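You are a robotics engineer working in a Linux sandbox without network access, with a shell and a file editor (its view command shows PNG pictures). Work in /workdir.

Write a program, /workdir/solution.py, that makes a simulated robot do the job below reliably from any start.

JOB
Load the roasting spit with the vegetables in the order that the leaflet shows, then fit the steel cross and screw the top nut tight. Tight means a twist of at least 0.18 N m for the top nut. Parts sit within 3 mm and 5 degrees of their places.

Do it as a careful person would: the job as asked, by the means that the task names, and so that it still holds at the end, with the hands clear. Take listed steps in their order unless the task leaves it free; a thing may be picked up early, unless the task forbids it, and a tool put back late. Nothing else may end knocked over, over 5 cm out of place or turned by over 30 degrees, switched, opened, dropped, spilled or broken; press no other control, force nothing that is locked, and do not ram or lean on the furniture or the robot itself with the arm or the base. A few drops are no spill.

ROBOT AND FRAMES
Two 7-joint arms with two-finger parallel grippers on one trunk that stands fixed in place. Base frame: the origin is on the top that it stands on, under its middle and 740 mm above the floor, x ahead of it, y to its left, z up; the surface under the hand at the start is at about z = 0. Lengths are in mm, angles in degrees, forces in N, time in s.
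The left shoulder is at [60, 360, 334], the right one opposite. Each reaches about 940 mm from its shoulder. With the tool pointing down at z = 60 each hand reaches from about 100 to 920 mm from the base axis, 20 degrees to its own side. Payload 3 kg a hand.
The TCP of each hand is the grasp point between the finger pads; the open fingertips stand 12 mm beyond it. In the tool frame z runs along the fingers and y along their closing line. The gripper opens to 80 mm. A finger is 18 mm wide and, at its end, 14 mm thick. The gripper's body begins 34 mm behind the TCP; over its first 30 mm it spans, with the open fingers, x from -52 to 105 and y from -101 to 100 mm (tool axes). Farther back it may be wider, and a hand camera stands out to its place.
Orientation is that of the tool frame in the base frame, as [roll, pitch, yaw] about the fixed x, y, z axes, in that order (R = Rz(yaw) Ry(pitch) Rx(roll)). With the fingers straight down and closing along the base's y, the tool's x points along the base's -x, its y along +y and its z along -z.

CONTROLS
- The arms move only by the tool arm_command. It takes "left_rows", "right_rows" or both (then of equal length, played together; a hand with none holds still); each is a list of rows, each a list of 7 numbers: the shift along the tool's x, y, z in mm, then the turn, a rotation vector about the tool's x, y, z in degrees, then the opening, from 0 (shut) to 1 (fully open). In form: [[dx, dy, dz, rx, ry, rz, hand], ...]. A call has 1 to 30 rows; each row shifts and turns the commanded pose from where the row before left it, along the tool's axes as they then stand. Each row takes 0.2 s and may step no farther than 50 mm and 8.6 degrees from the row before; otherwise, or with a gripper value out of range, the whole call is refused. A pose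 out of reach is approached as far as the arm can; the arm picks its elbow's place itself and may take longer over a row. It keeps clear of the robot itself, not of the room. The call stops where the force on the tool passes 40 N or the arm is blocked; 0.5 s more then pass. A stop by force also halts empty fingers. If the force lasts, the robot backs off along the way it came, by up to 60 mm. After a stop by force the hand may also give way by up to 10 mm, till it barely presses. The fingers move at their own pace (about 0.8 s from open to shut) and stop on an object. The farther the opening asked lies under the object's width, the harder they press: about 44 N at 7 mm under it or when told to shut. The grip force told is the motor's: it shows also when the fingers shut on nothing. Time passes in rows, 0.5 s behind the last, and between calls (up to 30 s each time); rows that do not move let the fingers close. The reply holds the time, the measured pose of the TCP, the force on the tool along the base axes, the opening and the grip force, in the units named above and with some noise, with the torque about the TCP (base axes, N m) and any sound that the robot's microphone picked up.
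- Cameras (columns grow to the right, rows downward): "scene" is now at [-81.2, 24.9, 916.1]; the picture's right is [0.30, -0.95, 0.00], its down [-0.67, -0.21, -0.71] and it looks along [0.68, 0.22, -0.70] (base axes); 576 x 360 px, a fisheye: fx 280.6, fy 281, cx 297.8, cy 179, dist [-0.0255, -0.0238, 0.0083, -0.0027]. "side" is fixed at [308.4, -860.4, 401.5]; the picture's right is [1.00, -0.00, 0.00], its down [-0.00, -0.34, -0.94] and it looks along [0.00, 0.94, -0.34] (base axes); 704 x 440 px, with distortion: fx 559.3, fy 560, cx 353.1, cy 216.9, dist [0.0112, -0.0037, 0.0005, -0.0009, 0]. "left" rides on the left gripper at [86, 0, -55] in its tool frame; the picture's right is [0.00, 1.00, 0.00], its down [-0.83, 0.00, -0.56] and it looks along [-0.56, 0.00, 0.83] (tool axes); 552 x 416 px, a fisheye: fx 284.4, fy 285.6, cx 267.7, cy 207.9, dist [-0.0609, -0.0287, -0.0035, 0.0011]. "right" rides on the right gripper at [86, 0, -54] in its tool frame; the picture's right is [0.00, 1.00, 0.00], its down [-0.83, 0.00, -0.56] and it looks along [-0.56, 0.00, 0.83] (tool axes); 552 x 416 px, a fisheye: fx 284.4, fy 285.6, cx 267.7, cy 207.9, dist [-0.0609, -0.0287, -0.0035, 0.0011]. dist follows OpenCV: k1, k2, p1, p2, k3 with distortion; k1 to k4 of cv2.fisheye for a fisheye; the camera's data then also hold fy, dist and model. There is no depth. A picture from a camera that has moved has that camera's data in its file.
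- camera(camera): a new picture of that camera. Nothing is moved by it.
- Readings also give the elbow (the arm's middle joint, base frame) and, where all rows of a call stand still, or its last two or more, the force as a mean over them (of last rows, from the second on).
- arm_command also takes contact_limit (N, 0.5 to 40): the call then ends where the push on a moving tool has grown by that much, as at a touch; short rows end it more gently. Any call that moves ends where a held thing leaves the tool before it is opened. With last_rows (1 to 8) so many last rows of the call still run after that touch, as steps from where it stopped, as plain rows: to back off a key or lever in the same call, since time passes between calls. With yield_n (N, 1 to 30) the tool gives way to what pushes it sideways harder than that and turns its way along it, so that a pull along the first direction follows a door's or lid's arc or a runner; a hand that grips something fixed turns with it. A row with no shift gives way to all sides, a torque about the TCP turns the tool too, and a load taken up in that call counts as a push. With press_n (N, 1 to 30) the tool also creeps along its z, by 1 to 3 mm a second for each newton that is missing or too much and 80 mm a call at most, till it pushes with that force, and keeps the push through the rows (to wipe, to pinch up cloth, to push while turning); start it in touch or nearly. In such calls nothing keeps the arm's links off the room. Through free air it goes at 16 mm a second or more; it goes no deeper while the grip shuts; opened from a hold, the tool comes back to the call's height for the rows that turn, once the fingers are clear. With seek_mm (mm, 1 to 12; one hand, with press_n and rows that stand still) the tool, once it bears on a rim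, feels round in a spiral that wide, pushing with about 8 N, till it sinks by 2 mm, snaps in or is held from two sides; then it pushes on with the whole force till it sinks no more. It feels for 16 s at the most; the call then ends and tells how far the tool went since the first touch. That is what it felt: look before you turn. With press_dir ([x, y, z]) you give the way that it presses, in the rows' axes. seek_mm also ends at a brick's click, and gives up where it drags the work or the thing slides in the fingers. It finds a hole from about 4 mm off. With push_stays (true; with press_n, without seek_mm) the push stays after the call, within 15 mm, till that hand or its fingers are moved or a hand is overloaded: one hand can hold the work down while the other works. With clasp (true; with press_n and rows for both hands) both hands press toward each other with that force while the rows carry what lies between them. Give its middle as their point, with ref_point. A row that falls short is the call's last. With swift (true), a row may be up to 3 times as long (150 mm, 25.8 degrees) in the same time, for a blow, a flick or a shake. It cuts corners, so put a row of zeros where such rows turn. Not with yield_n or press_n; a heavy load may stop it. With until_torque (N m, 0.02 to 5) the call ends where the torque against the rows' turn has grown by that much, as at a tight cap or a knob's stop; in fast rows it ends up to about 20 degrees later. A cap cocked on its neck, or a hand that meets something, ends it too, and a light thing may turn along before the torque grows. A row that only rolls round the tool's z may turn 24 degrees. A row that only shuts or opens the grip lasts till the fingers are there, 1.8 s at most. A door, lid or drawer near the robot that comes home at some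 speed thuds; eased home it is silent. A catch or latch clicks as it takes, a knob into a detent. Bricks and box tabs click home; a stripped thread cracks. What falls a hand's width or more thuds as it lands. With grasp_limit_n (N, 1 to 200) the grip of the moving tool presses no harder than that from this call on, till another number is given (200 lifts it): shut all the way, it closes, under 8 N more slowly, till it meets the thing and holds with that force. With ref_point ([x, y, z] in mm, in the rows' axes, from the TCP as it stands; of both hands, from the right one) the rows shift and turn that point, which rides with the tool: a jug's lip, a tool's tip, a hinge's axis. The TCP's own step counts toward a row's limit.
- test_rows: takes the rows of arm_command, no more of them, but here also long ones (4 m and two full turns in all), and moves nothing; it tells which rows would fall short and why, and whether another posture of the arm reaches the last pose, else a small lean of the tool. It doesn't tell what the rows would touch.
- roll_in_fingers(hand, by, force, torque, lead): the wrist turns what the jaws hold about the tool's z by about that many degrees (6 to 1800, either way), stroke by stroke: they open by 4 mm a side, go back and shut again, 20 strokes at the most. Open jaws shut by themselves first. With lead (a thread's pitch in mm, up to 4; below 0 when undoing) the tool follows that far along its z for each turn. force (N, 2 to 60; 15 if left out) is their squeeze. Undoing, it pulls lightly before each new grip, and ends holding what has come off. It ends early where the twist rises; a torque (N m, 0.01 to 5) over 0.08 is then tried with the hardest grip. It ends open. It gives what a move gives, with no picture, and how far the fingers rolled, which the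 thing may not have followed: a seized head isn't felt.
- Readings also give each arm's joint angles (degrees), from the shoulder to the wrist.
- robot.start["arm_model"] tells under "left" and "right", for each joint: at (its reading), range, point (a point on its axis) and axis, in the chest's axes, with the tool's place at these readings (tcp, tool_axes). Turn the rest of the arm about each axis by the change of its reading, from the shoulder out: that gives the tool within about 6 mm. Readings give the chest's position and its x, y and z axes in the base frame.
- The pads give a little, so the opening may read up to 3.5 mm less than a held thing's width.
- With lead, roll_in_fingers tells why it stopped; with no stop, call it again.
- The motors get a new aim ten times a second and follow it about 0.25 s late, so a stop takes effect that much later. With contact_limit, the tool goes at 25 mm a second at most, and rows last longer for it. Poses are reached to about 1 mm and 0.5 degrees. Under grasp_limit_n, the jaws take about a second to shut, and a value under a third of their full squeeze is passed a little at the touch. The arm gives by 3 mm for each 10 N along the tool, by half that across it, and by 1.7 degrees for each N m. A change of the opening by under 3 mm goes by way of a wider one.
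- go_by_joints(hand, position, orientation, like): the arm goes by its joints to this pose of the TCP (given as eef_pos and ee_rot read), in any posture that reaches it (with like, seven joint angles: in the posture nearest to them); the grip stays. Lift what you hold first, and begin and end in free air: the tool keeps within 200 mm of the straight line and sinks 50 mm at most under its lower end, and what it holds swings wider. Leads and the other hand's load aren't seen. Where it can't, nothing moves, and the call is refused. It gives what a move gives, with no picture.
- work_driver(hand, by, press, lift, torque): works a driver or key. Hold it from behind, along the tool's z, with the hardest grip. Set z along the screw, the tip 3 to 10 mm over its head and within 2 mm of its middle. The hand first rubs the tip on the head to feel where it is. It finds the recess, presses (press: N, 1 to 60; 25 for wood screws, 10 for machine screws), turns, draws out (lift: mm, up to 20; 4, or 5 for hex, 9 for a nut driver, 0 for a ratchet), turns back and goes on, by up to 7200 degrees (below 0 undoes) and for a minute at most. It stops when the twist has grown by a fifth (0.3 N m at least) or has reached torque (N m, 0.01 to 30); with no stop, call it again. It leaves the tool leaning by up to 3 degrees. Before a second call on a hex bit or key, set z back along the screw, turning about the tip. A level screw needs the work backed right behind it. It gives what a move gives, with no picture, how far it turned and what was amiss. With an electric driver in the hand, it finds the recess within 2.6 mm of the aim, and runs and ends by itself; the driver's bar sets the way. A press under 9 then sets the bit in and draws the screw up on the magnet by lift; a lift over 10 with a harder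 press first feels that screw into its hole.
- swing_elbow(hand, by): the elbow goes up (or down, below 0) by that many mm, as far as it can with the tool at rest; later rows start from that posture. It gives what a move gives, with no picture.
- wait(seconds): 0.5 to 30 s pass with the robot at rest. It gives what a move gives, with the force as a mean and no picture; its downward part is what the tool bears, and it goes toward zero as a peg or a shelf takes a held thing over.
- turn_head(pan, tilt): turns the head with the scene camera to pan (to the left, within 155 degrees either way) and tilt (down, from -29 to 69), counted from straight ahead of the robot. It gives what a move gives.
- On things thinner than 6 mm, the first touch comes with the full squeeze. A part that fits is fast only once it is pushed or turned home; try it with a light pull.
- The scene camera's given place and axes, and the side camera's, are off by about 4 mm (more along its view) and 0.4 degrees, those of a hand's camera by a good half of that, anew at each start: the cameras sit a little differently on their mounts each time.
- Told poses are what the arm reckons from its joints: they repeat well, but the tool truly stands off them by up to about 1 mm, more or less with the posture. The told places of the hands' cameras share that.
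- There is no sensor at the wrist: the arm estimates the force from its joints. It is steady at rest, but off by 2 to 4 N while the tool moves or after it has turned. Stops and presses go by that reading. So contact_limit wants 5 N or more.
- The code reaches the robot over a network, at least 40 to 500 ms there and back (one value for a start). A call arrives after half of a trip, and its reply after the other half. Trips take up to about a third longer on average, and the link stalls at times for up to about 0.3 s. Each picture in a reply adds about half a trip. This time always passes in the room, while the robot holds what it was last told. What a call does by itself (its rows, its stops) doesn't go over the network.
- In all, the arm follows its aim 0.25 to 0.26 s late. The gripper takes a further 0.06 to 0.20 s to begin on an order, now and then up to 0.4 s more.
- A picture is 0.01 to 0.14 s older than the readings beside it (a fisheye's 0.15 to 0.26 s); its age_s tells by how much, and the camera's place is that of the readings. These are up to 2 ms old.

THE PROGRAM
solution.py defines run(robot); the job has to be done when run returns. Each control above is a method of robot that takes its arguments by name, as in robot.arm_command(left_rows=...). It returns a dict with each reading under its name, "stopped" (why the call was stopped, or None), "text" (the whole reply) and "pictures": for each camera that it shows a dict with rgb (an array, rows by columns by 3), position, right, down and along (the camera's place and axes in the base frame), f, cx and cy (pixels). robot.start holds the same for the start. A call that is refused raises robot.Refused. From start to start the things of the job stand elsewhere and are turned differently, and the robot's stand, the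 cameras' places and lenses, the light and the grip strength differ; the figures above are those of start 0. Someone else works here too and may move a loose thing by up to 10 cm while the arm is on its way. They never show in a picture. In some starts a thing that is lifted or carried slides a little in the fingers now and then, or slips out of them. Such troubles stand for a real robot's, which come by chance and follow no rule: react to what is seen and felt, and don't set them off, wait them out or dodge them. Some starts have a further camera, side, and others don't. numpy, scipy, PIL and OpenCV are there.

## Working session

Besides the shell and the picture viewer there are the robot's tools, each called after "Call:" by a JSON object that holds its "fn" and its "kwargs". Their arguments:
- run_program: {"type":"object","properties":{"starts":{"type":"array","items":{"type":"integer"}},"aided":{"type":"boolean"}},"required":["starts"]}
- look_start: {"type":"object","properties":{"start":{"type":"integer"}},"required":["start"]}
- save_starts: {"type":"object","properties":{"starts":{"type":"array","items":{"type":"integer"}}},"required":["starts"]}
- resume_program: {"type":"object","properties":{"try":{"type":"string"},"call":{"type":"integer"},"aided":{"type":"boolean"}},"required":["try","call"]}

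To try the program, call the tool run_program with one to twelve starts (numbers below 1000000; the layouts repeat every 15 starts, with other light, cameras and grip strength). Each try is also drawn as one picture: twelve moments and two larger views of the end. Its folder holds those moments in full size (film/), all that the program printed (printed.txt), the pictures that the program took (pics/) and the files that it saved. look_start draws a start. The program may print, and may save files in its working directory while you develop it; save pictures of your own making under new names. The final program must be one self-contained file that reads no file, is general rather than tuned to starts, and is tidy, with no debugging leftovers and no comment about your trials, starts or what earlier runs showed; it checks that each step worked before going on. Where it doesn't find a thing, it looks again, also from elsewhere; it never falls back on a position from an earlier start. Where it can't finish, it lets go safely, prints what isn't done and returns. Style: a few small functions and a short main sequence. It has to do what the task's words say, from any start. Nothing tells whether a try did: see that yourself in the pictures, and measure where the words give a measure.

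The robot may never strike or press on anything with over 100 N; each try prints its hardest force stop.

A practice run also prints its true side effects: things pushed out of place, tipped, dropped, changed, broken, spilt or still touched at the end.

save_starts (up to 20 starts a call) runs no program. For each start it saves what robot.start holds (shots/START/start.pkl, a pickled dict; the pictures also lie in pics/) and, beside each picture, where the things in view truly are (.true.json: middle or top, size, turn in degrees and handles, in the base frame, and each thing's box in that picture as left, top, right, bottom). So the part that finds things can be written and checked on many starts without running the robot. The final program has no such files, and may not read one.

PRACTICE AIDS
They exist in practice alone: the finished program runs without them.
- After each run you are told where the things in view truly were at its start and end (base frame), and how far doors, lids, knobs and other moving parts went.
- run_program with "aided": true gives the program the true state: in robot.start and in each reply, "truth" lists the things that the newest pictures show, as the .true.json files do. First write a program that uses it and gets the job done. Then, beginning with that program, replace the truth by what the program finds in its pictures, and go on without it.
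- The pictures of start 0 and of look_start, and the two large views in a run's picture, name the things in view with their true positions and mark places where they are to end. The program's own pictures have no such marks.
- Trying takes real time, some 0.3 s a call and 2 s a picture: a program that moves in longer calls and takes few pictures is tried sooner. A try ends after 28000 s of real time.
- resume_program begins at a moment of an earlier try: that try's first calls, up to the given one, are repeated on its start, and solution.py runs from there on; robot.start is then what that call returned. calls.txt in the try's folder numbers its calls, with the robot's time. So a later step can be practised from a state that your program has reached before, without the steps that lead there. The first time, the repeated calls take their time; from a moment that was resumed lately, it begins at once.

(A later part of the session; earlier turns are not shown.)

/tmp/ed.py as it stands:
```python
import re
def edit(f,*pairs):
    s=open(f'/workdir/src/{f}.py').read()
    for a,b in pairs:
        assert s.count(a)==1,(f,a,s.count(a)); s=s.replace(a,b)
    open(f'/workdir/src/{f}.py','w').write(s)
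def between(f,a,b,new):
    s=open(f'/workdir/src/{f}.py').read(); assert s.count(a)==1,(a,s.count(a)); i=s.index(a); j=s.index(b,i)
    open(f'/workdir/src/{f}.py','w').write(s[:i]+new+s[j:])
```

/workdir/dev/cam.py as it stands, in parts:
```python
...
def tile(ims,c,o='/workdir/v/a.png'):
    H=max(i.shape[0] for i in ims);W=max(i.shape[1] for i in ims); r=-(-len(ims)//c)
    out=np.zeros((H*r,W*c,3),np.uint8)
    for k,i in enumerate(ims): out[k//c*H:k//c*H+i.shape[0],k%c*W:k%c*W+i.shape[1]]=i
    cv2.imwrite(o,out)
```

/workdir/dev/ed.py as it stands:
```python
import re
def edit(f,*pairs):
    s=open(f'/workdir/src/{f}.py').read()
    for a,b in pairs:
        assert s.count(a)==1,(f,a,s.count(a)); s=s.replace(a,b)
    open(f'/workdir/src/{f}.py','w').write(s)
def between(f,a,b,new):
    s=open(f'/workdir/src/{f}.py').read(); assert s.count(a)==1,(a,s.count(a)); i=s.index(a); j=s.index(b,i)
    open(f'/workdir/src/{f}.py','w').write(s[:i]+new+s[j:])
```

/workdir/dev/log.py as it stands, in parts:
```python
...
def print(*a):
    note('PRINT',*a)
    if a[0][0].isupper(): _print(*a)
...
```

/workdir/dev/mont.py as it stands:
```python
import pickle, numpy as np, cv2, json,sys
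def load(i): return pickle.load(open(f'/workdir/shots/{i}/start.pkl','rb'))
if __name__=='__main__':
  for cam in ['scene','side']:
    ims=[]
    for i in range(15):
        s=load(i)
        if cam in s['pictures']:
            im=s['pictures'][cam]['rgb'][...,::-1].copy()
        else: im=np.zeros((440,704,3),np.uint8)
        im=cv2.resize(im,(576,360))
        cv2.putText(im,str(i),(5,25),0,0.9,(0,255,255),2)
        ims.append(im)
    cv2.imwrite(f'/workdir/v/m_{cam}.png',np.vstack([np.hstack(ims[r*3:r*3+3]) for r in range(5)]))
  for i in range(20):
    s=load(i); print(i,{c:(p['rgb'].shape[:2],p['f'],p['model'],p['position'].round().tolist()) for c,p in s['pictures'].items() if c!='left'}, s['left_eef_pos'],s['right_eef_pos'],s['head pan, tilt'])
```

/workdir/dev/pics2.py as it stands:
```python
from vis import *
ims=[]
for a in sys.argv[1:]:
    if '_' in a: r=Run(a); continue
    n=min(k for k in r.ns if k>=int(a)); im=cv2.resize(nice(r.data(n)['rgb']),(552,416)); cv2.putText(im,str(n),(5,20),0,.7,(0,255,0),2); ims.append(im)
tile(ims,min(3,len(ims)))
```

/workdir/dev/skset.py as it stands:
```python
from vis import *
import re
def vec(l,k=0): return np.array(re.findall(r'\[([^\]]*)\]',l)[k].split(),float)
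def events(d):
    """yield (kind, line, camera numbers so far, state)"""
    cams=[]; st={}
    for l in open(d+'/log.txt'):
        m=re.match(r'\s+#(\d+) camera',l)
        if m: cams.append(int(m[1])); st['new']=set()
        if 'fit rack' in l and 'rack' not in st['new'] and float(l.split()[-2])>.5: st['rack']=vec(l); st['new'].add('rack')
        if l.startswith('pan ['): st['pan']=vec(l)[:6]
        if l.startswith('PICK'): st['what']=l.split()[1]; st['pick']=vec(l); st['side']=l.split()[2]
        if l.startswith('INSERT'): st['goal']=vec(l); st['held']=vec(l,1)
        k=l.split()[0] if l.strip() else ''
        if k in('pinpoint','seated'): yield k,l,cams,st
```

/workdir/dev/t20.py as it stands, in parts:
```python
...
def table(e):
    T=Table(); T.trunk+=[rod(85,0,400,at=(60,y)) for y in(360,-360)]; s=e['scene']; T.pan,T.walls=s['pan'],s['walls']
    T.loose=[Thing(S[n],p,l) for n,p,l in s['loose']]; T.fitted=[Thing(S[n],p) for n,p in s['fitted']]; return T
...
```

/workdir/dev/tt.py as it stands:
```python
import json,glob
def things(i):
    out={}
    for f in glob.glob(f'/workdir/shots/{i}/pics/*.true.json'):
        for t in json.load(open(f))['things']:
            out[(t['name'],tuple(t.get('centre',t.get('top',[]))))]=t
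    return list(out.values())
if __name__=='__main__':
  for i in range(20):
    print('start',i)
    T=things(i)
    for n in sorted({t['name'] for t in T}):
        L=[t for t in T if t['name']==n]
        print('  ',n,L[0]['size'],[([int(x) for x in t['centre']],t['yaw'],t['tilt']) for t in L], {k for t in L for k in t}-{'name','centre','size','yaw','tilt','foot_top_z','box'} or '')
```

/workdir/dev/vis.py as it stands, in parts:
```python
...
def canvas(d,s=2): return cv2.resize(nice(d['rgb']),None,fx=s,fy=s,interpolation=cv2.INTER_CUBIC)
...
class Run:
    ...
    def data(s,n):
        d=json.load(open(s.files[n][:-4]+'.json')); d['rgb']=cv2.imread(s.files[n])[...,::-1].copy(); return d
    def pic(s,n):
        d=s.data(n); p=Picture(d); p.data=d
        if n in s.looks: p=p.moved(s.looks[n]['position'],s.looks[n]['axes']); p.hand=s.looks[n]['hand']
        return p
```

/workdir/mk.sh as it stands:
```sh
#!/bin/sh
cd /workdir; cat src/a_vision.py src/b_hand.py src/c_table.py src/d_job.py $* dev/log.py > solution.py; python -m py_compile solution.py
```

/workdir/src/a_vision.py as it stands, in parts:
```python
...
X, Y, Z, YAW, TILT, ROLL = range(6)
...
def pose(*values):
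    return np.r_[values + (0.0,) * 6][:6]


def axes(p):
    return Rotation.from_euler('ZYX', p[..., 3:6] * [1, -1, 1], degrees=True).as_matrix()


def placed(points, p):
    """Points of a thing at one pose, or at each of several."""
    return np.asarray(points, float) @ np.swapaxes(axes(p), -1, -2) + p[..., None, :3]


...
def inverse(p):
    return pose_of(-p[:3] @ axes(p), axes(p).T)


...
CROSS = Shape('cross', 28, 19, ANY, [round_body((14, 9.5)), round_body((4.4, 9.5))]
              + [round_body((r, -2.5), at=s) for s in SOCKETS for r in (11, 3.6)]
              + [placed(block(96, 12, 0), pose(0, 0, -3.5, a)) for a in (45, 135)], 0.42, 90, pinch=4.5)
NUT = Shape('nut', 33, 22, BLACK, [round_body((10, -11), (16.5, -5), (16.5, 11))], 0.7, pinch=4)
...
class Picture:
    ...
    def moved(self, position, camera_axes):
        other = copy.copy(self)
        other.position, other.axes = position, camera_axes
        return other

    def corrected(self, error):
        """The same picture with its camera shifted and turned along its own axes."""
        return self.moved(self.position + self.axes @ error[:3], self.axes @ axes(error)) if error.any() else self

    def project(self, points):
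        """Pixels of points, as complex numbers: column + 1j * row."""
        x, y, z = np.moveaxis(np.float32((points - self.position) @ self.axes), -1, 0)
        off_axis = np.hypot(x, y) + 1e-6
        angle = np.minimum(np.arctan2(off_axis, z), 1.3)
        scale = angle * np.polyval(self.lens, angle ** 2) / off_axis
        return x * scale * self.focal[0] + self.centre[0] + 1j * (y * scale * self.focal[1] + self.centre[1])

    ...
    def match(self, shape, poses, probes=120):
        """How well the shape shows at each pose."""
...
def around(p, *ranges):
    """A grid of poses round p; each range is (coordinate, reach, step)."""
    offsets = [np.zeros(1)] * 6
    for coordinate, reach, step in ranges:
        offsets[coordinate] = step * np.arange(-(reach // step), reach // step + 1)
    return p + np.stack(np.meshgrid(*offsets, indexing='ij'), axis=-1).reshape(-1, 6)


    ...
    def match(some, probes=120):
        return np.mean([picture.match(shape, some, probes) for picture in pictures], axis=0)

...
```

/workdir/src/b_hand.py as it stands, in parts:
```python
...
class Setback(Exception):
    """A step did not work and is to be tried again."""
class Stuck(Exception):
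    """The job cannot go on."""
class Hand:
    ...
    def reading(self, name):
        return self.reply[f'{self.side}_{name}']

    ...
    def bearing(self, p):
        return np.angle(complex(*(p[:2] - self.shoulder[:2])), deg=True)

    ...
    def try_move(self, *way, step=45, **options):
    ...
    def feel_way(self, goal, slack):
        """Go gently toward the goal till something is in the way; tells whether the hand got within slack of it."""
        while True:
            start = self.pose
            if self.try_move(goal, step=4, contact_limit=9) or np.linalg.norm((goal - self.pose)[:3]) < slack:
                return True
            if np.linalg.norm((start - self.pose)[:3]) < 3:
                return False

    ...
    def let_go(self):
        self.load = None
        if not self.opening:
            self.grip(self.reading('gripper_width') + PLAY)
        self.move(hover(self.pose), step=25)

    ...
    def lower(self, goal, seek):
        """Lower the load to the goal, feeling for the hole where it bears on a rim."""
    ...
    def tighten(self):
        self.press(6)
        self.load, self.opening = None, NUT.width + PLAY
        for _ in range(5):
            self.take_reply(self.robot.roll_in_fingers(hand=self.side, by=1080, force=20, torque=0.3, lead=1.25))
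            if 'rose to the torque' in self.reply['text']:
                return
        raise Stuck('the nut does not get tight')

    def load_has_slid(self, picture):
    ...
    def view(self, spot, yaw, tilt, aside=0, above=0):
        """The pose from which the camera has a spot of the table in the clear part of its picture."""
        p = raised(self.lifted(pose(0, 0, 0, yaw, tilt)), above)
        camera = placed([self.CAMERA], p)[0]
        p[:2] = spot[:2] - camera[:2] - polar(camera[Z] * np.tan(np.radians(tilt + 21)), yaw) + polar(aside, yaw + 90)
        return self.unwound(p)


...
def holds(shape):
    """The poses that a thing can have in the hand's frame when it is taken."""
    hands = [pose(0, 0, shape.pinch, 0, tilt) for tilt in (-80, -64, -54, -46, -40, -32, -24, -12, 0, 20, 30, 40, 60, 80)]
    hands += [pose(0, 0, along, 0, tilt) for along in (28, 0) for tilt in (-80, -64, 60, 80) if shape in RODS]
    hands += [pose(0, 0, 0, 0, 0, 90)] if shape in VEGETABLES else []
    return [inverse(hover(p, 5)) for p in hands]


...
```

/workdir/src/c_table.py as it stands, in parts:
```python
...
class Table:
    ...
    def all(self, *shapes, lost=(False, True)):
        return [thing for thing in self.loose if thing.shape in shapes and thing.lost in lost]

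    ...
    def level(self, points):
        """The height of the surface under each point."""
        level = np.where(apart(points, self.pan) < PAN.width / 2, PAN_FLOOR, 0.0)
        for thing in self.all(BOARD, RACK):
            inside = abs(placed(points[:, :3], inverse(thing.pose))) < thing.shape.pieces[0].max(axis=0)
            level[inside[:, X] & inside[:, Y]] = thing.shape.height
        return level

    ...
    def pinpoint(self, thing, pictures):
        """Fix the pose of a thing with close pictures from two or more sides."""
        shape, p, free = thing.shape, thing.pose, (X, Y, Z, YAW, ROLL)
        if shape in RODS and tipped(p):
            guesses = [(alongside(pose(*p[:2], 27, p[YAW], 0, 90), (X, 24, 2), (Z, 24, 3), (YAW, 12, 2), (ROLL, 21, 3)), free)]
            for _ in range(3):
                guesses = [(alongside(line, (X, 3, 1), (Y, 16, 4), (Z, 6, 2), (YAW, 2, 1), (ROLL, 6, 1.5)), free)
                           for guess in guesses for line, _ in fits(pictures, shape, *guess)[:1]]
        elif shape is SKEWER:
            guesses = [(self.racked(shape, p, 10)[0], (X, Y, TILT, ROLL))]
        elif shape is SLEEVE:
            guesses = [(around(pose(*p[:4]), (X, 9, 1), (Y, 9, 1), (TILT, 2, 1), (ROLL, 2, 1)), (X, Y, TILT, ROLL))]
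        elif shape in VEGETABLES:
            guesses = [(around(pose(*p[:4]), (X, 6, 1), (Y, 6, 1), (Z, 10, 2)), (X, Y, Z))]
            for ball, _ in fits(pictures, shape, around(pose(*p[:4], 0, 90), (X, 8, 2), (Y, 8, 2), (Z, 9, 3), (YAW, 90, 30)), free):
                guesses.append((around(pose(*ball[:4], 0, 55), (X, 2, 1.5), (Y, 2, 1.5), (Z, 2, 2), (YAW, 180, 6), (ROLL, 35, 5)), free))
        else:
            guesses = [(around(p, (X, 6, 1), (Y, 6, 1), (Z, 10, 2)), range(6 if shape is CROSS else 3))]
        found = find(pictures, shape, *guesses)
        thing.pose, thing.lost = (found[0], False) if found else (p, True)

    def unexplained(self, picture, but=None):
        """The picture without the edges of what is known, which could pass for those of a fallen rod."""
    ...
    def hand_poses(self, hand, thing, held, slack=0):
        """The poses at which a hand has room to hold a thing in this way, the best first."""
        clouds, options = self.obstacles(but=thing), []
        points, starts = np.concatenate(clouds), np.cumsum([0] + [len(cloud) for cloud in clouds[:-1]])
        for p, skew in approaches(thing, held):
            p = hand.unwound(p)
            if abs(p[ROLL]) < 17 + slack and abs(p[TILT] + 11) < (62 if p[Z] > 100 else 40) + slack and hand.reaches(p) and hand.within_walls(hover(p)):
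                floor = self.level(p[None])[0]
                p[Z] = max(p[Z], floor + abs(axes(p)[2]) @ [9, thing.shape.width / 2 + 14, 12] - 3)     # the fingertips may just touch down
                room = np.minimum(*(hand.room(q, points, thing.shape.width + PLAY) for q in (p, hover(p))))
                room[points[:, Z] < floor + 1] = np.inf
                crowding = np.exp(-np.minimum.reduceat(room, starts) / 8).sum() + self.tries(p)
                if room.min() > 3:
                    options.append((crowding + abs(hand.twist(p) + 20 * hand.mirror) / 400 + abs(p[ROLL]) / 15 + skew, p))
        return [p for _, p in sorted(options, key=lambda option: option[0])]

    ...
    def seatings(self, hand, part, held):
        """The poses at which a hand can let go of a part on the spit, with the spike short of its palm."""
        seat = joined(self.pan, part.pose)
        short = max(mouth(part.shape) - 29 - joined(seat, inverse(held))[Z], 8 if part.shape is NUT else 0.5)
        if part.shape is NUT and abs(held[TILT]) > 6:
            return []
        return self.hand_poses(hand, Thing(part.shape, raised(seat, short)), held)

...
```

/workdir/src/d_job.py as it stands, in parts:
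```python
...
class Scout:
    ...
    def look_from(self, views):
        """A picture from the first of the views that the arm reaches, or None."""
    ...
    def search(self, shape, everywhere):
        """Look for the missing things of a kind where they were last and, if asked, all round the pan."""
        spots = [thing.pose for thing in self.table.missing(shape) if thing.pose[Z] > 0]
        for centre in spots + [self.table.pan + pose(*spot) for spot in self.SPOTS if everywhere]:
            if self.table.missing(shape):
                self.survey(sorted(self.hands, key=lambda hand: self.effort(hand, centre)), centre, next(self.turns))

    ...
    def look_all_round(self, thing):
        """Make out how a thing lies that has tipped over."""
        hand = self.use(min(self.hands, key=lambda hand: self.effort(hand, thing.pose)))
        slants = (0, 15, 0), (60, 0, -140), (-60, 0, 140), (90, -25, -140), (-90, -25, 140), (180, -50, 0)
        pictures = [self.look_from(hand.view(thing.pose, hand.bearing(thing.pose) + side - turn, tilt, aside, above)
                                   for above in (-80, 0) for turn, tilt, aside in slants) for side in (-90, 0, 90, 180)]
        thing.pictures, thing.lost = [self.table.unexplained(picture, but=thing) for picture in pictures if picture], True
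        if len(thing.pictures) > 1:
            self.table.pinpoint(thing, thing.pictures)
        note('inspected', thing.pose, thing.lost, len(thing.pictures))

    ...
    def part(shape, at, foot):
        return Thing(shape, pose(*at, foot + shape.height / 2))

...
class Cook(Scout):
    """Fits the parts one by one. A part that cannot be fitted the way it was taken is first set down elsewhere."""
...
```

View /workdir/v/a.png

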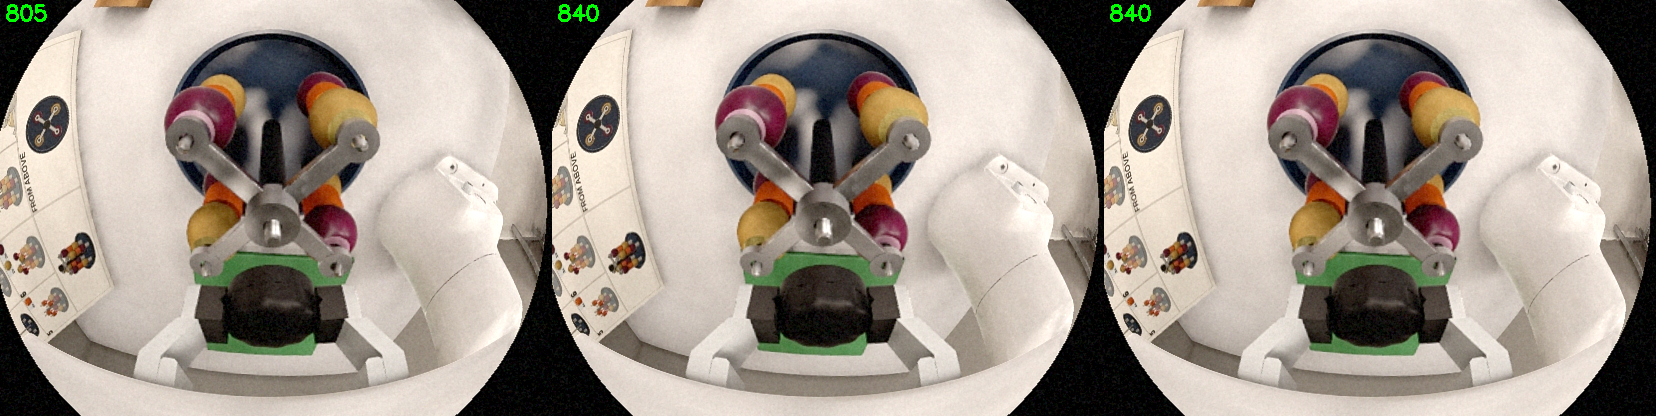

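```bash
cd /workdir/dev; cat > t35.py <<'E'
from skset import *
W={}
for d in sorted(glob.glob('/workdir/runs/01[78]_*')):
    what=None; ws=None; line=[]
    for l in open(d+'/log.txt'):
        if l.startswith('PICK'): what=l.split()[1]; tilt=vec(l,2)[4]
        m=re.search(r'\[([-\d., ]*)\] \[[^]]*\] F .* w ([\d.]+)',l)
        if m: pos=eval(m[1]); w=float(m[2])
        if l.startswith('load'): ws=[w]; gz=pos[2]; hz=vec(l)[2]
        elif m and ws is not None:
            if w>ws[0]+5 or w<1 or 'contact' in l: W.setdefault(what,[]).append((d[-2:],ws+[0]*(w<1))); ws=None
            else: ws.append(w)
        if what=='nut' and l.startswith('INSERT'): line=[gz,hz,'goal',vec(l)[2]]
        if what=='nut' and line and m and ('contact' in l or 'press' in l or 'roll' in l): line.append(pos[2])
    print(d[-2:],*line)
for k in 'onion','potato':
    print(k,len(W[k]),np.percentile([w[0] for _,w in W[k]],[0,10,50,100]))
    print('; '.join(f'{d}: '+' '.join(str(x) for x,_ in itertools.groupby(w)) for d,w in W[k] if w[0]-w[-1]>.5))
E
python t35.py
```

```text
30 19.8 -8.0 goal 193.0 192.2 192.1 188.4 184.5 183.2
31 19.9 -8.2 goal 193.2 193.3 192.4 189.1 185.3 184.1
32 21.0 -9.1 goal 194.1 193.7 193.7 189.9 187.4 186.9
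33
34 19.4 -8.6 goal 193.6 193.5 192.2 188.9 185.5 184.3
35
36 20.6 -9.4 goal 194.4 194.3 193.0 189.6 185.8 185.0
37 20.1 -8.8 goal 193.8 192.5 192.5 189.7 185.7 183.5
38 18.9 -8.5 goal 193.5 192.9 191.9 188.9 185.4 184.3
39 19.6 -8.6 goal 193.6 193.8 191.7 188.8 186.1 185.3
40 20.3 -8.8 goal 193.8 193.7 192.9 190.0 186.0 185.5
41 21.0 -9.3 goal 194.3 194.3 193.1 188.6 185.0 184.5
42 20.6 -8.8 goal 193.8 194.1 192.7 189.0 185.4 185.0
43 21.3 -9.6 goal 194.6 194.8 193.7 191.4 188.3 187.8
44 19.9 -8.5 goal 193.5 192.5 192.4 188.9 185.2 183.9
45 20.7 -8.6 goal 193.6 192.9 192.8 188.9 185.4 184.3
48 20.1 -8.4 goal 193.4 192.8 192.7 188.3 185.6 185.0
50
52 20.8 -9.3 goal 194.3 194.4 192.8 189.5 186.1 185.1
53 20.1 -9.3 goal 194.3 196.1 196.0 192.4 192.4 192.4 192.4 192.4
54 21.1 -8.6 goal 193.6 193.6 193.6 191.5 189.1 187.4
57
58 20.4 -9.5 goal 194.5 194.3 192.7 188.1 184.5 183.8
59 20.4 -9.4 goal 194.9 195.4 194.9 187.3 184.5 183.3
onion 101 [36.5 37.  38.8 39.6]
32: 39.1 37.5; 32: 39.4 0; 34: 39.3 39.0 38.7; 35: 38.2 0; 37: 37.5 36.8; 37: 37.5 0; 38: 39.2 38.1; 38: 39.2 36.8; 39: 38.4 37.1; 41: 37.1 36.5; 52: 37.2 0; 52: 39.2 37.0; 57: 38.9 0
potato 102 [35.1  35.41 37.2  38.  ]
33: 37.6 36.5; 35: 38.0 0; 37: 36.0 35.2; 38: 36.4 35.7; 38: 37.4 0; 38: 37.8 37.4 35.3; 39: 37.4 0; 39: 36.4 0; 58: 37.6 35.9; 58: 37.6 0; 58: 37.4 35.8
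```

```bash
cd /workdir; cat dev/why.sh; awk '/onion: it slipped/{n++} n>=1' runs/018_start57/log.txt | grep 'fit onion\|camera\|inspected\|PICK onion' | cut -c1-110 | awk '/camera/{c=$1;next} {print c,$0}' | sed 's/  */ /g' | awk '/ [56][0-9][0-9]\.[0-9]* +[12][0-9]\./ || /inspected|PICK/' | tail -32; python - <<'E'
import pickle
for n,name,kw,r in pickle.load(open('/workdir/runs/018_start53/log.pkl','rb')):
    if n in (510,513,516,517,518) and name=='arm_command': print(n,r['left_eef_pos'],r['left_joint angles'],r['left_elbow'],r['left_force'])
E
```

```text
#!/bin/sh
# why.sh RUN pattern occurrence lines
grep -v "test_rows\|go_b" /workdir/runs/$1/log.txt | grep -v "${5:-zzzz}" | grep -m$3 -B$4 "$2" | tail -$(($4+1)) | sed -E 's/ [0-9]+s\/[0-9]+//; s/ Mz [^ ]+//; s/ q \[[^]]*\]//; s/\{.camera.*//; s/; the commanded.*//; s/, /,/g' | tr -s ' ' | cut -c1-190
#205 fit onion 1 [344.5 611.8 17. -0.4 0. 0. ] 0.36 True
#205 fit onion 1 [344.2 609.1 20. 58.5 0. 90. ] 0.76 True
#205 PICK onion left [387.6 294.6 25. -0.3 0. 0. ] [387.6 294.6 30. -30.3 0. 0. ] [ 0. 0. -5. 0. 
#258 PICK onion left [370.6 445. 25. -1. 0. 0. ] [370.6 445. 30. -46. 0. 0. ] [ 0. 0. -5. 0. 
#269 fit onion 1 [283.1 513.1 25. -0. 0. 0. ] 0.31 False
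#453 PICK onion left [373.8 369.1 25. -0.9 0. 0. ] [373.8 369.1 30. -15.9 0. 0. ] [ 0. 0. -5. 0. 
#514 inspected [344.2 609.1 20. 58.5 0. 90. ] True 1
#518 fit onion 1 [343.7 613.1 17. -0.4 0. 0. ] 0.35 True
#518 fit onion 1 [343.2 609.7 20. 28.8 0. 90. ] 0.66 True
#522 inspected [343.2 609.7 20. 28.8 0. 90. ] True 1
#533 fit onion 1 [328.8 606.7 17. 0.1 0. 0. ] 0.37 True
#533 fit onion 1 [344.5 608.9 20. -89.6 0. 90. ] 0.63 True
#544 inspected [344.5 608.9 20. -89.6 0. 90. ] True 1
#548 fit onion 1 [342.5 612.5 17. -0.3 0. 0. ] 0.36 True
#548 fit onion 1 [343. 610.1 20. -27.7 0. 90. ] 0.69 True
#552 inspected [343. 610.1 20. -27.7 0. 90. ] True 1
510 [510.1, 359.4, 729.1] [15.9, -18.4, -10.9, 83.5, -5.2, 94.7, 3.4] [42.1, 380.9, 659.0] [1.2, 2.1, -1.0]
516 [510.1, 359.5, 729.1] [15.9, -18.4, -10.9, 83.5, -5.2, 94.7, 3.4] [42.1, 380.9, 659.0] [1.1, 1.6, -0.4]
517 [510.1, 359.5, 729.1] [15.9, -18.4, -10.9, 83.5, -5.2, 94.7, 3.4] [42.1, 380.9, 659.0] [0.6, 2.4, -1.1]
518 [510.1, 359.5, 729.1] [15.9, -18.4, -10.9, 83.5, -5.2, 94.7, 3.4] [42.1, 380.9, 659.0] [0.6, 2.5, -0.8]
```

```bash
cd /workdir; sh dev/why.sh 018_start50 'slipped out' 2 22 'fit \|^R '; awk '/slipped out/{n++} n>=2' runs/018_start50/log.txt | grep '^R \|inspected\|camera\|fall short' | cut -c1-130 | awk '/camera/{c=$1;k=0;next} /^R/{if(k++>0)next} {print c,$0}' | tr -s ' '; cd dev; python pics2.py 018_start50 250 255 264
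```

```text
 #240 camera 
 #242 arm_ r [406.1,98.9,224.6] [179.9,15.1,-34.1] F [-0.4,-1.8,-2.0] w 23.5 0.0
 #243 arm_ r [380.8,257.3,224.9] [179.7,0.2,-4.0] F [-0.7,-3.5,-3.8] w 23.5 0.1
 #244 arm_ r [381.2,257.0,145.0] [179.8,0.2,-4.1] F [0.6,-3.3,-0.2] w 23.5 0.0
 #245 camera 
inspected [384. 114.1 11. 38. 0. 94.5] False 4
 #246 arm_ r [381.3,257.1,225.6] [180.0,0.1,-4.1] F [0.2,-1.9,-3.6] w 23.5 0.1
 #247 arm_ r [486.4,95.0,351.2] [180.0,4.8,-48.0] F [-0.3,-2.1,-0.9] w 23.5 0.1
 #248 arm_ r [538.8,-70.1,477.0] [179.8,10.3,-92.1] F [1.1,0.1,-0.8] w 23.5 0.1
 #250 arm_ r [542.9,-225.9,603.1] [179.9,15.3,-136.0] F [1.0,2.4,-0.6] w 23.5 0.1
 #251 arm_ r [509.9,-360.6,729.2] [179.8,20.0,179.8] F [1.2,5.2,-1.7] w 23.5 0.1
PICK skewer left [384. 114.1 11. 38. 0. 94.5] [383.7 114.5 16. -52. 5.5 -0. ] [-0. 0. -5. 0. 80. 0.]
 #253 arm_ l [462.7,224.7,477.1] [179.9,12.6,154.1] F [-0.8,1.2,1.6] w 24.2 0.0
 #254 arm_ l [380.7,119.3,224.8] [180.0,5.5,128.0] F [-1.2,1.0,1.0] w 24.2 0.1
 #255 arm_ l [379.7,119.5,75.0] [-179.9,5.5,128.1] F [1.0,2.7,-0.4] w 24.2 0.1
 #256 camera 
pinpoint [383.2 113.5 10. 38. 0. 94.5] False
 #257 arm_ l [381.2,118.2,54.6] [-179.9,5.5,128.1] F [-0.2,2.2,0.6] w 24.2 0.0
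 #258 arm_ l {'contact_limit': 9} [383.0,114.7,21.0] [180.0,5.5,128.1] F [-1.0,-0.5,1.3] w 24.2 0.0 stopped in row 10 (left hand): the force on the tool changed by as much as was asked
 #259 arm_ l [383.0,114.8,21.2] [180.0,5.5,128.1] F [-0.7,-0.4,1.0] w 4.6 25.9
load [ 0.1 0. -11.3 0. 80. 0. ]
 #260 arm_ l [382.7,113.7,261.2] [179.9,6.1,128.2] F [0.3,0.4,0.6] w 0.0 19.2 stopped in row 7 (left hand): the held thing left the tool
PRINT skewer: it slipped out of the fingers
#265 R skewer 1 [378.9 108.8 3. 40. 0. 90. ] 0.69
#284 R skewer 4 [377.4 107.6 9. 40. 0. 96. ] 0.39
#284 inspected [369.5 116.6 11. 41. 0. 94.5] False 4
#287 R skewer 1 [371. 117.9 3. 40. 0. 90. ] 0.67
#306 R skewer 4 [369.6 116.6 12. 42. 0. 93. ] 0.37
#306 inspected [366.9 119.6 12. 41. 0. 94.5] False 4
#309 R skewer 1 [374.6 110.4 3. 40. 0. 90. ] 0.61
#328 R skewer 4 [376.1 111.7 9. 42. 0. 96. ] 0.38
#328 inspected [372.8 114.1 11. 41. 0. 93. ] False 4
#331 R skewer 1 [372.8 114.1 3. 40. 0. 90. ] 0.63
#350 R skewer 4 [372.8 114.1 12. 40. 0. 93. ] 0.36
#350 inspected [380.6 105. 10. 41. 0. 93. ] False 4
```

View /workdir/v/a.png

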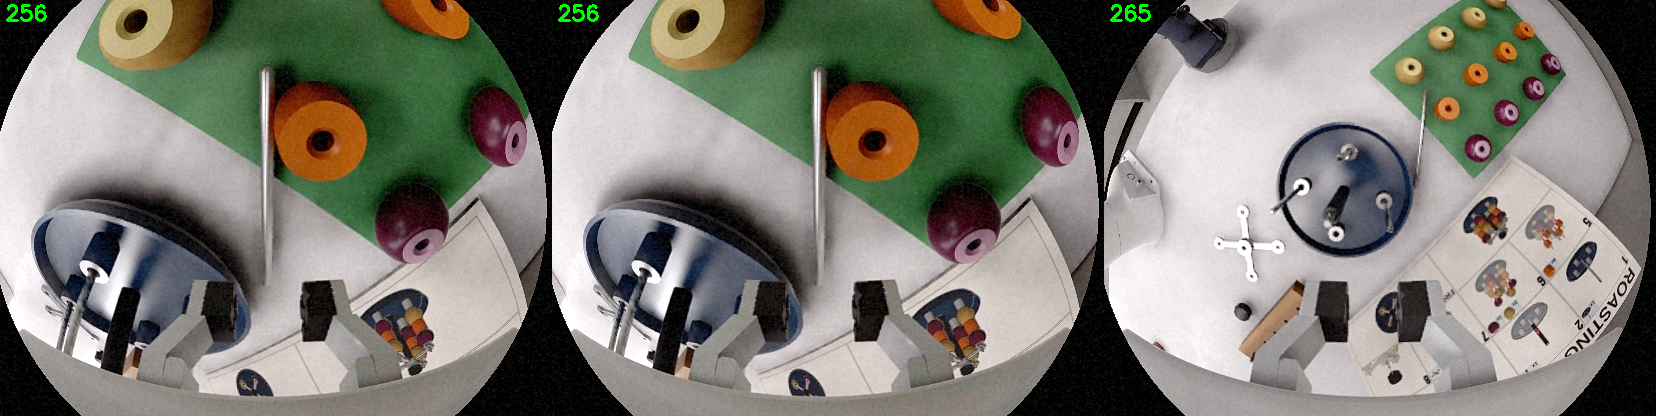

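```bash
cd /workdir/dev && python - <<'E'
from ed import *
edit('b_hand',("""            if self.try_move(goal, step=4, contact_limit=9) or np.linalg.norm((goal - self.pose)[:3]) < slack:
""","""            self.try_move(goal, step=3, contact_limit=9)
            if np.linalg.norm((goal - self.pose)[:3]) < slack:
"""),
("""                return
        raise Stuck('the nut does not get tight')""","""                return
            if self.reading('gripper_width') < NUT.width / 2:
                raise Setback('it fell off the post')
        raise Stuck('the nut does not get tight')"""),
("for along in (28, 0) for tilt","for along in (40, 20, 0) for tilt"))
edit('c_table',("""        else:
            guesses = [(around(p, (X, 6, 1), (Y, 6, 1), (Z, 10, 2)), range(6 if shape is CROSS else 3))]
""","""        elif shape is CROSS:
            guesses = [(around(p, (X, 6, 1), (Y, 6, 1), (Z, 10, 2)), range(6))]
        else:
            guesses = [(around(p, (X, 6, 1), (Y, 6, 1)), (X, Y))]
"""),("8 if part.shape is NUT","5 if part.shape is NUT"),
("""                floor = self.level(p[None])[0]
""","""                levels = self.level(placed([(x, y, 0) for x in (-11, 11) for y in (-28, 28)], p))
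                floor = levels.max()
"""),
("+ abs(p[ROLL]) / 15 + skew, p))","+ abs(p[ROLL]) / 15 + skew + np.ptp(levels) / 8, p))"))
between('d_job',"        pictures = [self.look_from(hand.view(thing.pose, hand.bearing(thing.pose) + side","        if len(thing.pictures) > 1","""        pictures = (self.look_from(hand.view(thing.pose, hand.bearing(thing.pose) + side - turn, tilt, aside, above)
                                   for above in (-80, 0) for turn, tilt, aside in slants) for side in (-90, 0, 90, 180, 45, -45, 70, -70, 20, -20))
        thing.pictures = [self.table.unexplained(picture, but=thing) for picture in itertools.islice(filter(None, pictures), 4)]
        thing.lost = True
""")
E
cd ..; cat > dev/resume_nut.py <<'E'
def _bearings(self):
    t=self.table; t.pan=pose(*PANP); t.walls=736,PANP[1]+555,PANP[1]-700; t.fitted=_leaflet()[:-1]; h=self.hand=self.hands[1]
    h.load=t.all(NUT)[0]; h.held=pose(0,0,HELD); h.opening=0; h.grasp=h.pose; h.lower(pose(*PANP[:2],182-HELD,h.pose[YAW]),4); h.tighten(); h.let_go(); raise Stuck('end')
Cook.get_bearings=_bearings; _leaflet=leaflet
PANP=(278.7,270.6,0,6.2); HELD=-9.1
E
./mk.sh dev/resume_nut.py; grep -n ' 8[34][09]\b\|^8[34][019]' runs/018_start53/calls.txt | head -5 | cut -c1-120
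```

```text
580:580 839.4 s arm_command
581:581 840.7 s arm_command
590:590 849.7 s arm_command
830:830 1164.3 s go_by_joints
831:831 1166.2 s arm_command
```

Call:
{"fn": "resume_program", "kwargs": {"try": "018_start53", "call": 840}}

```text
start 53: the program ran to its end; ended at 1249 s after 18 calls; force stops 0; side effects: none; picture: runs/019_start53/film.png
truly, at the start (base frame, mm): spit pan middle [278.0, 269.0, 88.0], turned -83.0 degrees; post sleeve middle [389.0, -52.0, 101.0], turned -106.0 degrees; skewer middle [437.0, 106.0, 81.0], turned -106.0 degrees; new potato middle [184.0, 478.0, 27.0], turned -89.0 degrees; carrot chunk middle [258.0, 476.0, 22.0], turned -89.0 degrees; red onion middle [333.0, 474.0, 25.0], turned -89.0 degrees; skewer middle [426.0, 67.0, 81.0], turned -106.0 degrees; red onion middle [325.0, 550.0, 25.0], turned -9.0 degrees; carrot chunk middle [251.0, 552.0, 22.0], turned -9.0 degrees; new potato middle [177.0, 554.0, 27.0], turned -9.0 degrees; skewer middle [415.0, 29.0, 81.0], turned -106.0 degrees; new potato middle [182.0, 630.0, 27.0], turned 71.0 degrees; carrot chunk middle [256.0, 628.0, 22.0], turned 71.0 degrees; red onion middle [330.0, 626.0, 25.0], turned 71.0 degrees; skewer middle [404.0, -9.0, 81.0], turned -106.0 degrees; red onion middle [323.0, 702.0, 25.0], turned 151.0 degrees
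truly, at the end (base frame, mm): spit pan middle [278.0, 269.0, 88.0], turned -83.0 degrees; post sleeve middle [278.0, 269.0, 79.0], turned -69.0 degrees; skewer middle [323.0, 233.0, 87.0], turned -52.0 degrees; new potato middle [241.0, 224.0, 118.0], turned 145.0 degrees; carrot chunk middle [322.0, 233.0, 89.0], turned -144.0 degrees; red onion middle [324.0, 232.0, 120.0], turned -127.0 degrees; skewer middle [241.0, 224.0, 87.0], turned -99.0 degrees; red onion middle [233.0, 306.0, 120.0], turned -93.0 degrees; carrot chunk middle [242.0, 224.0, 85.0], turned 175.0 degrees; new potato middle [315.0, 315.0, 118.0], turned -18.0 degrees; skewer middle [232.0, 306.0, 87.0], turned -40.0 degrees; new potato middle [324.0, 233.0, 56.0], turned -17.0 degrees; carrot chunk middle [232.0, 306.0, 89.0], turned 65.0 degrees; red onion middle [241.0, 224.0, 54.0], turned -44.0 degrees; skewer middle [314.0, 314.0, 87.0], turned -98.0 degrees; red onion middle [314.0, 314.0, 54.0], turned -121.0 degrees
Stopped: it does not go home. Not fitted: nut
```

```bash
cd /workdir; head -11 runs/019_start53/log.txt | sed -E "s/ [0-9]+s\/[0-9]+//; s/ Mz [^ ]+//; s/ q \[[^]]*\]//; s/'press_dir': \[[^]]*\]//; s/; the commanded.*//; s/stops so far: 2//" | cut -c1-420
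```

```text
   #1 arm_ r {'contact_limit': 9} [278.3, 270.8, 200.1] [180.0, 0.1, -84.1] F [0.6, -1.2, -1.1] w 32.8 31.6 stops so far: 3 stopped in row 10 (right hand): the force on the tool changed by as much as was asked
   #2 arm_ r {'contact_limit': 9} [278.3, 271.1, 200.1] [179.9, 0.0, -84.0] F [1.2, -1.0, 1.2] w 32.8 31.4 stops so far: 3 stopped in row 4 (right hand): the force on the tool changed by as much as was asked
   #3 arm_ r {'press_n': 8, , 'seek_mm': 4} [277.8, 270.5, 200.1] [179.8, 0.0, -83.9] F [1.7, 0.7, 8.0] w 32.8 32.2 the right tool went since the first touch: [-0.6, -0.8, 0.0] stops so far: 3
   #4 arm_ r {'contact_limit': 9} [277.9, 270.5, 200.1] [179.8, 0.3, -83.9] F [-0.2, 0.7, 1.3] w 32.8 31.8 stops so far: 3 stopped in row 4 (right hand): the force on the tool changed by as much as was asked
   #5 arm_ r {'press_n': 8, , 'seek_mm': 4} [277.9, 269.3, 199.9] [180.0, 0.0, -84.3] F [1.8, 0.8, 5.8] w 32.8 32.2 the right tool went since the first touch: [0.1, -1.0, 0.0] stops so far: 3
   #6 arm_ r {'contact_limit': 9} [276.7, 270.0, 200.1] [-180.0, -0.2, -84.2] F [-1.3, -0.9, 2.8] w 32.8 32.2 stops so far: 3 stopped in row 3 (right hand): the force on the tool changed by as much as was asked
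   #7 arm_ r {'press_n': 8, , 'seek_mm': 4} [276.7, 268.0, 200.0] [-179.8, -0.1, -84.2] F [-0.5, 1.9, 7.1] w 32.8 31.6 the right tool went since the first touch: [-0.6, -1.0, 0.0] stops so far: 3
PRINT Stopped: it does not go home. Not fitted: nut
   #8 arm_ r  [275.5, 267.1, 220.1] [-179.8, -0.4, -84.1] F [-2.7, 1.8, 1.3] w 32.8 31.7 stops so far: 3
   #9 arm_ r  [278.2, 271.0, 280.1] [-179.9, 0.0, -84.1] F [-1.0, 0.2, 2.0] w 32.8 32.0 stops so far: 3
   #10 arm_ r {'contact_limit': 9} [278.2, 271.2, 218.8] [-179.9, 0.0, -84.1] F [-1.2, -0.4, -0.6] w 32.8 31.7 stops so far: 3
```

```bash
cd /workdir; head -11 runs/019_start53/log.txt | cut -c1-22 | tr '\n' ' '; sed -n '838,843p' runs/018_start53/calls.txt; sh dev/why.sh 018_start53 'INSERT nut' 1 14 'fit \|^R '; sh dev/why.sh 018_start53 'seated cross' 1 9 'fit \|^R '; grep -h 'seek_mm' runs/01[3478]_*/log.txt | sed -E "s/.*arm_ (.).*\} (\[[^]]*\]).*touch: /\1 \2/" | cut -c1-80; ls runs/019_start53/film; cd dev; python - <<'E'
from vis import *
ims=[]
for d,n in (('018_start53',840),('017_start38',770),('018_start52',712)):
    r=Run(d); n=min(k for k in r.ns if k>=n); ims.append(cv2.resize((255*(r.data(n)['rgb'][150:380,170:370]/255)**.6).astype('u1')[...,::-1],None,fx=2.7,fy=2.7,interpolation=cv2.INTER_CUBIC)); print(r.looks[n]['hand'])
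tile(ims,3)
E
```

```text
   #1 1174s/7 arm_ r {    #2 1175s/12 arm_ r     #3 1192s/100 arm_ r    #4 1194s/108 arm_ r    #5 1211s/195 arm_ r    #6 1212s/200 arm_ r    #7 1229s/289 arm_ r PRINT Stopped: it does    #8 1230s/293 arm_ r    #9 1232s/295 arm_ r    #10 1237s/303 arm_  838 1175.7 s arm_command
839 1176.7 s arm_command
840 1176.8 s camera
841 1179.5 s arm_command
842 1180.5 s arm_command
843 1203.7 s roll_in_fingers
seated cross [-0.2 -3.5 0. -0.5 0. 0. ] 0.5311007509683854 True
PICK nut right [196.9 -73.8 11. 0.3 0. 0. ] [196.9 -73.8 20. 90.3 0. 0. ] [ 0. 0. -9. 0. 0. 0.]
 #789 arm_ r [290.4,68.4,224.5] [-180.0,0.0,-78.1] F [-0.6,-0.1,1.0] w 50.6 0.0 stops so far: 2
 #791 arm_ r [279.3,-66.2,224.7] [-179.9,-0.1,-69.9] F [-0.5,-0.3,1.8] w 50.6 0.0 stops so far: 2
 #793 camera 
 #794 arm_ r [197.5,-73.3,224.2] [-180.0,0.0,-90.0] F [0.4,-0.6,2.2] w 50.6 0.1 stops so far: 2
 #795 arm_ r [196.7,-73.7,80.0] [-180.0,0.0,-90.0] F [0.9,-2.3,0.8] w 50.6 0.0 stops so far: 2
 #796 camera 
pinpoint [197. -75.6 10.8 0. 0. 0. ] False
 #797 arm_ r [196.9,-75.2,60.0] [-179.9,0.0,-90.0] F [0.4,0.4,2.0] w 50.6 0.1 stops so far: 2
 #798 arm_ r {'contact_limit': 9} [197.5,-75.3,20.0] [-180.0,0.0,-90.0] F [-0.7,-1.0,-1.7] w 50.6 0.1 stops so far: 2
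 #799 arm_ r [197.5,-75.3,20.1] [-180.0,0.0,-90.0] F [-0.3,-1.6,-1.3] w 32.8 32.4 stops so far: 2
load [-0.3 0. -9.3 0. 0. 0. ]
 #800 arm_ r [197.5,-75.2,225.7] [-180.0,0.0,-90.0] F [-0.5,-0.3,-1.2] w 32.8 31.8 stops so far: 2
INSERT nut right [279. 269.9 194.3 95.5 -0. 0. ] [-0.3 0. -9.3 0. 0. 0. ]
 #779 arm_ r [278.6,273.3,220.8] [-179.9,-2.1,-86.7] F [2.4,1.8,-4.7] w 27.7 31.5 stops so far: 2
 #780 camera 
held cross [ -3.3 -0. -12.1 1.9 2.1 0. ] [-2. 0. 1. 0. -2. 0.] 0.29894748325867876 False
pan check [-0.7 -1. 0. 0. 0. 0. ] 0.4669143818403919
 #781 arm_ r {'contact_limit': 9} [278.3,272.8,168.7] [180.0,-2.1,-86.7] F [-2.9,0.1,-0.6] w 27.7 31.7 stops so far: 2
 #782 arm_ r [278.9,272.6,168.9] [180.0,-2.1,-86.7] F [-0.1,-1.7,1.7] w 45.8 0.1 stops so far: 2
 #783 arm_ r [278.5,274.3,228.5] [180.0,-2.1,-86.7] F [-0.3,-2.5,1.5] w 45.8 0.1 stops so far: 2
 #785 arm_ r [280.6,247.2,224.8] [-179.7,0.0,-86.7] F [-1.1,-0.2,0.5] w 45.8 0.0 stops so far: 2
 #786 camera 
seated cross [-0.2 -3.5 0. -0.5 0. 0. ] 0.5311007509683854 True
l [264.1, -6.9, 171.8][-0.7, 1.1, 0.1] stopped in row 2 (left hand): it sank and
l [264.5, -6.5, 172.1][0.2, 1.1, 0.4] stopped in row 2 (left hand): it sank and 
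l [263.9, -7.2, 171.7][-1.2, -0.3, 0.1] stopped in row 2 (left hand): it sank an
l [263.5, -7.5, 171.3][-1.1, 0.6, 0.2] stopped in row 2 (left hand): it sank and
l [264.3, -6.9, 171.5][0.7, 1.2, 0.2] stopped in row 2 (left hand): it sank and 
l [263.4, -7.8, 171.4][-1.3, 0.1, 0.3] stopped in row 2 (left hand): it sank and
l [263.6, -6.4, 171.7][-0.7, 1.0, 0.5] stopped in row 2 (left hand): it sank and
l [263.6, -6.4, 171.7][-0.4, 0.7, 0.4] stopped in row 2 (left hand): it sank and
l [263.6, -6.4, 171.4][-0.6, 0.7, 0.1] stopped in row 2 (left hand): it sank and
l [263.8, -7.0, 171.4][-0.7, 0.8, 0.1] stopped in row 2 (left hand): it sank and
l [264.2, -6.4, 171.4][0.2, 1.2, 0.3] stopped in row 2 (left hand): it sank and 
l [263.8, -7.4, 171.1][-1.2, -0.1, 0.1] stopped in row 2 (left hand): it sank an
r [309.6, -70.2, 146.3][5.0, 1.5, -26.0] stopped in row 2 (right hand): it sank 
r [383.2, -64.1, 170.1][0.0, -1.0, -0.9]
r [382.5, -63.9, 169.3][-0.8, 0.7, -1.0]
r [381.3, -63.2, 168.2][-0.8, 0.5, -1.1]
r [382.2, -68.6, 167.1][-1.4, -5.6, -1.2]
r [377.2, -64.7, 139.0][-3.4, 4.7, -2.7]
l [281.7, -9.8, 165.9][-0.7, 2.9, -26.3] stopped in row 2 (left hand): it sank a
l [341.5, -19.2, 166.3][-0.2, 3.9, -28.8] stopped in row 2 (left hand): it sank 
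l [322.0, -33.6, 166.0][-0.6, 0.9, 0.1] stopped in row 2 (left hand): it sank an
00_0s.png
01_40s.png
02_92s.png
03_137s.png
04_194s.png
05_300s.png
06_414s.png
07_634s.png
08_741s.png
09_867s.png
10_1067s.png
11_1249s.png
[278.5 270.2 219.5  96.    0.    0.3]
[278.5 269.3 218.4  96.9   0.    0.1]
[317.3 264.6 219.4  87.4   0.1  -0.2]
```

View /workdir/v/a.png

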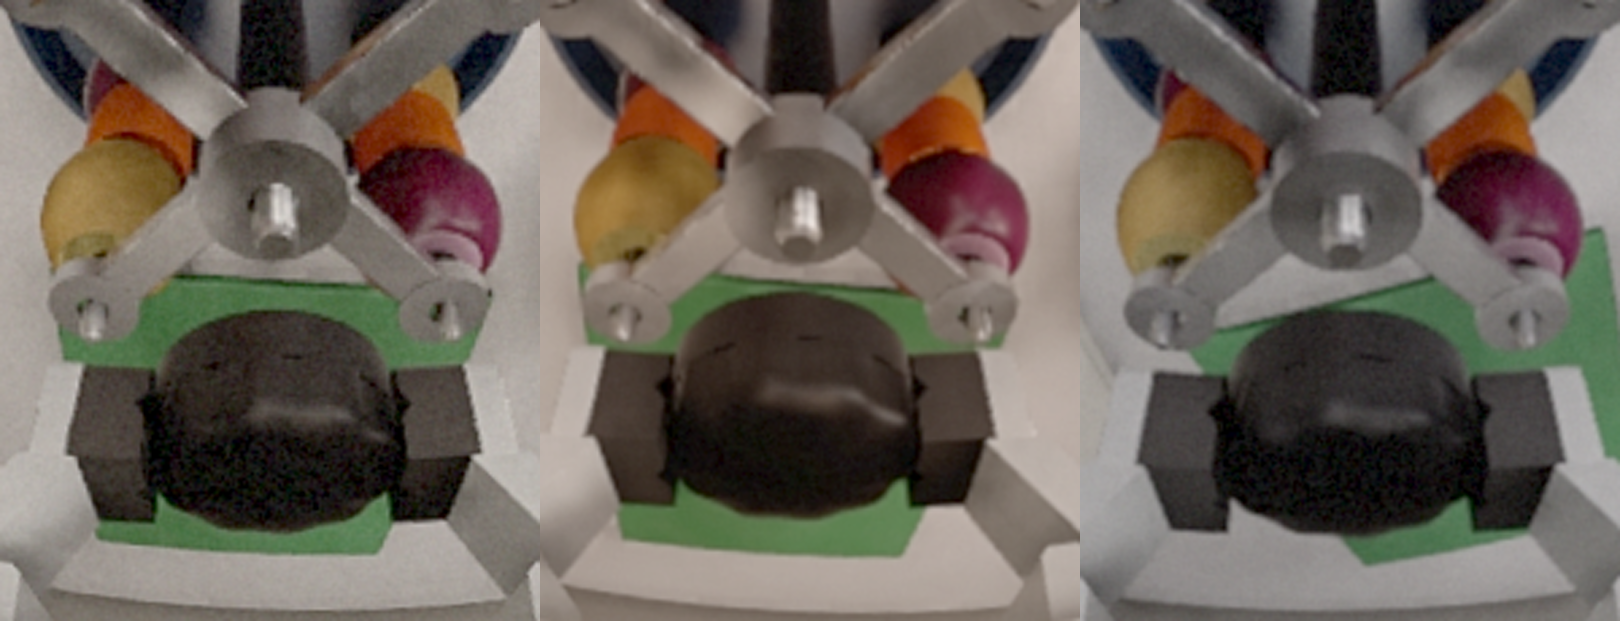

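```bash
cd /workdir/dev; cat > calset.py <<'E'
from skset import *
def cal(d):
    """per hand: calibration pictures (uncorrected), fit, and later residuals of cross/nut/top layer in the hand frame"""
    r=Run(d); cams=[]; out={}; 
    for l in open(d+'/log.txt'):
        m=re.match(r"\s+#(\d+) camera \{'camera': '(left|right)",l)
        if m: cams.append(int(m[1])); side=m[2]
        if l.startswith('pan [') and side not in out and float(l.split()[-2])>.65: out[side]=dict(ns=cams[-int(l.split()[-1]):],fit=vec(l),seated=[],r=r,d=d[-2:])
        if l.startswith('pan ['): pan=vec(l)[:6]
        if l.startswith('seated cross'): out[side]['seated'].append((cams[-1],pan))
    return out
def inhand(p):
    t=inverse(p.hand); return p.moved(placed([p.position],t)[0],axes(t)@p.axes)
E
cat > t36.py <<'E'
from calset import *
ims=[]
for d in ('018_start42','018_start44','018_start53'):
    c=cal('/workdir/runs/'+d)['right']; p=inhand(c['r'].pic(c['ns'][0])).corrected(c['fit'][6:]); im=canvas(p.data,6)
    for y in(-44,44):
        for q in p.project(np.array(list(itertools.product((-9,9),(y-4,y+4),(-12,12))),float)): cv2.circle(im,(int(q.real*6+3),int(q.imag*6+3)),3,(0,255,0),-1)
    ims.append(np.hstack([im[1500:2150,650:1080],im[1500:2150,2150:2580]]))
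tile(ims[:2],2)
E
python t36.py
```

```text
(no output)
```

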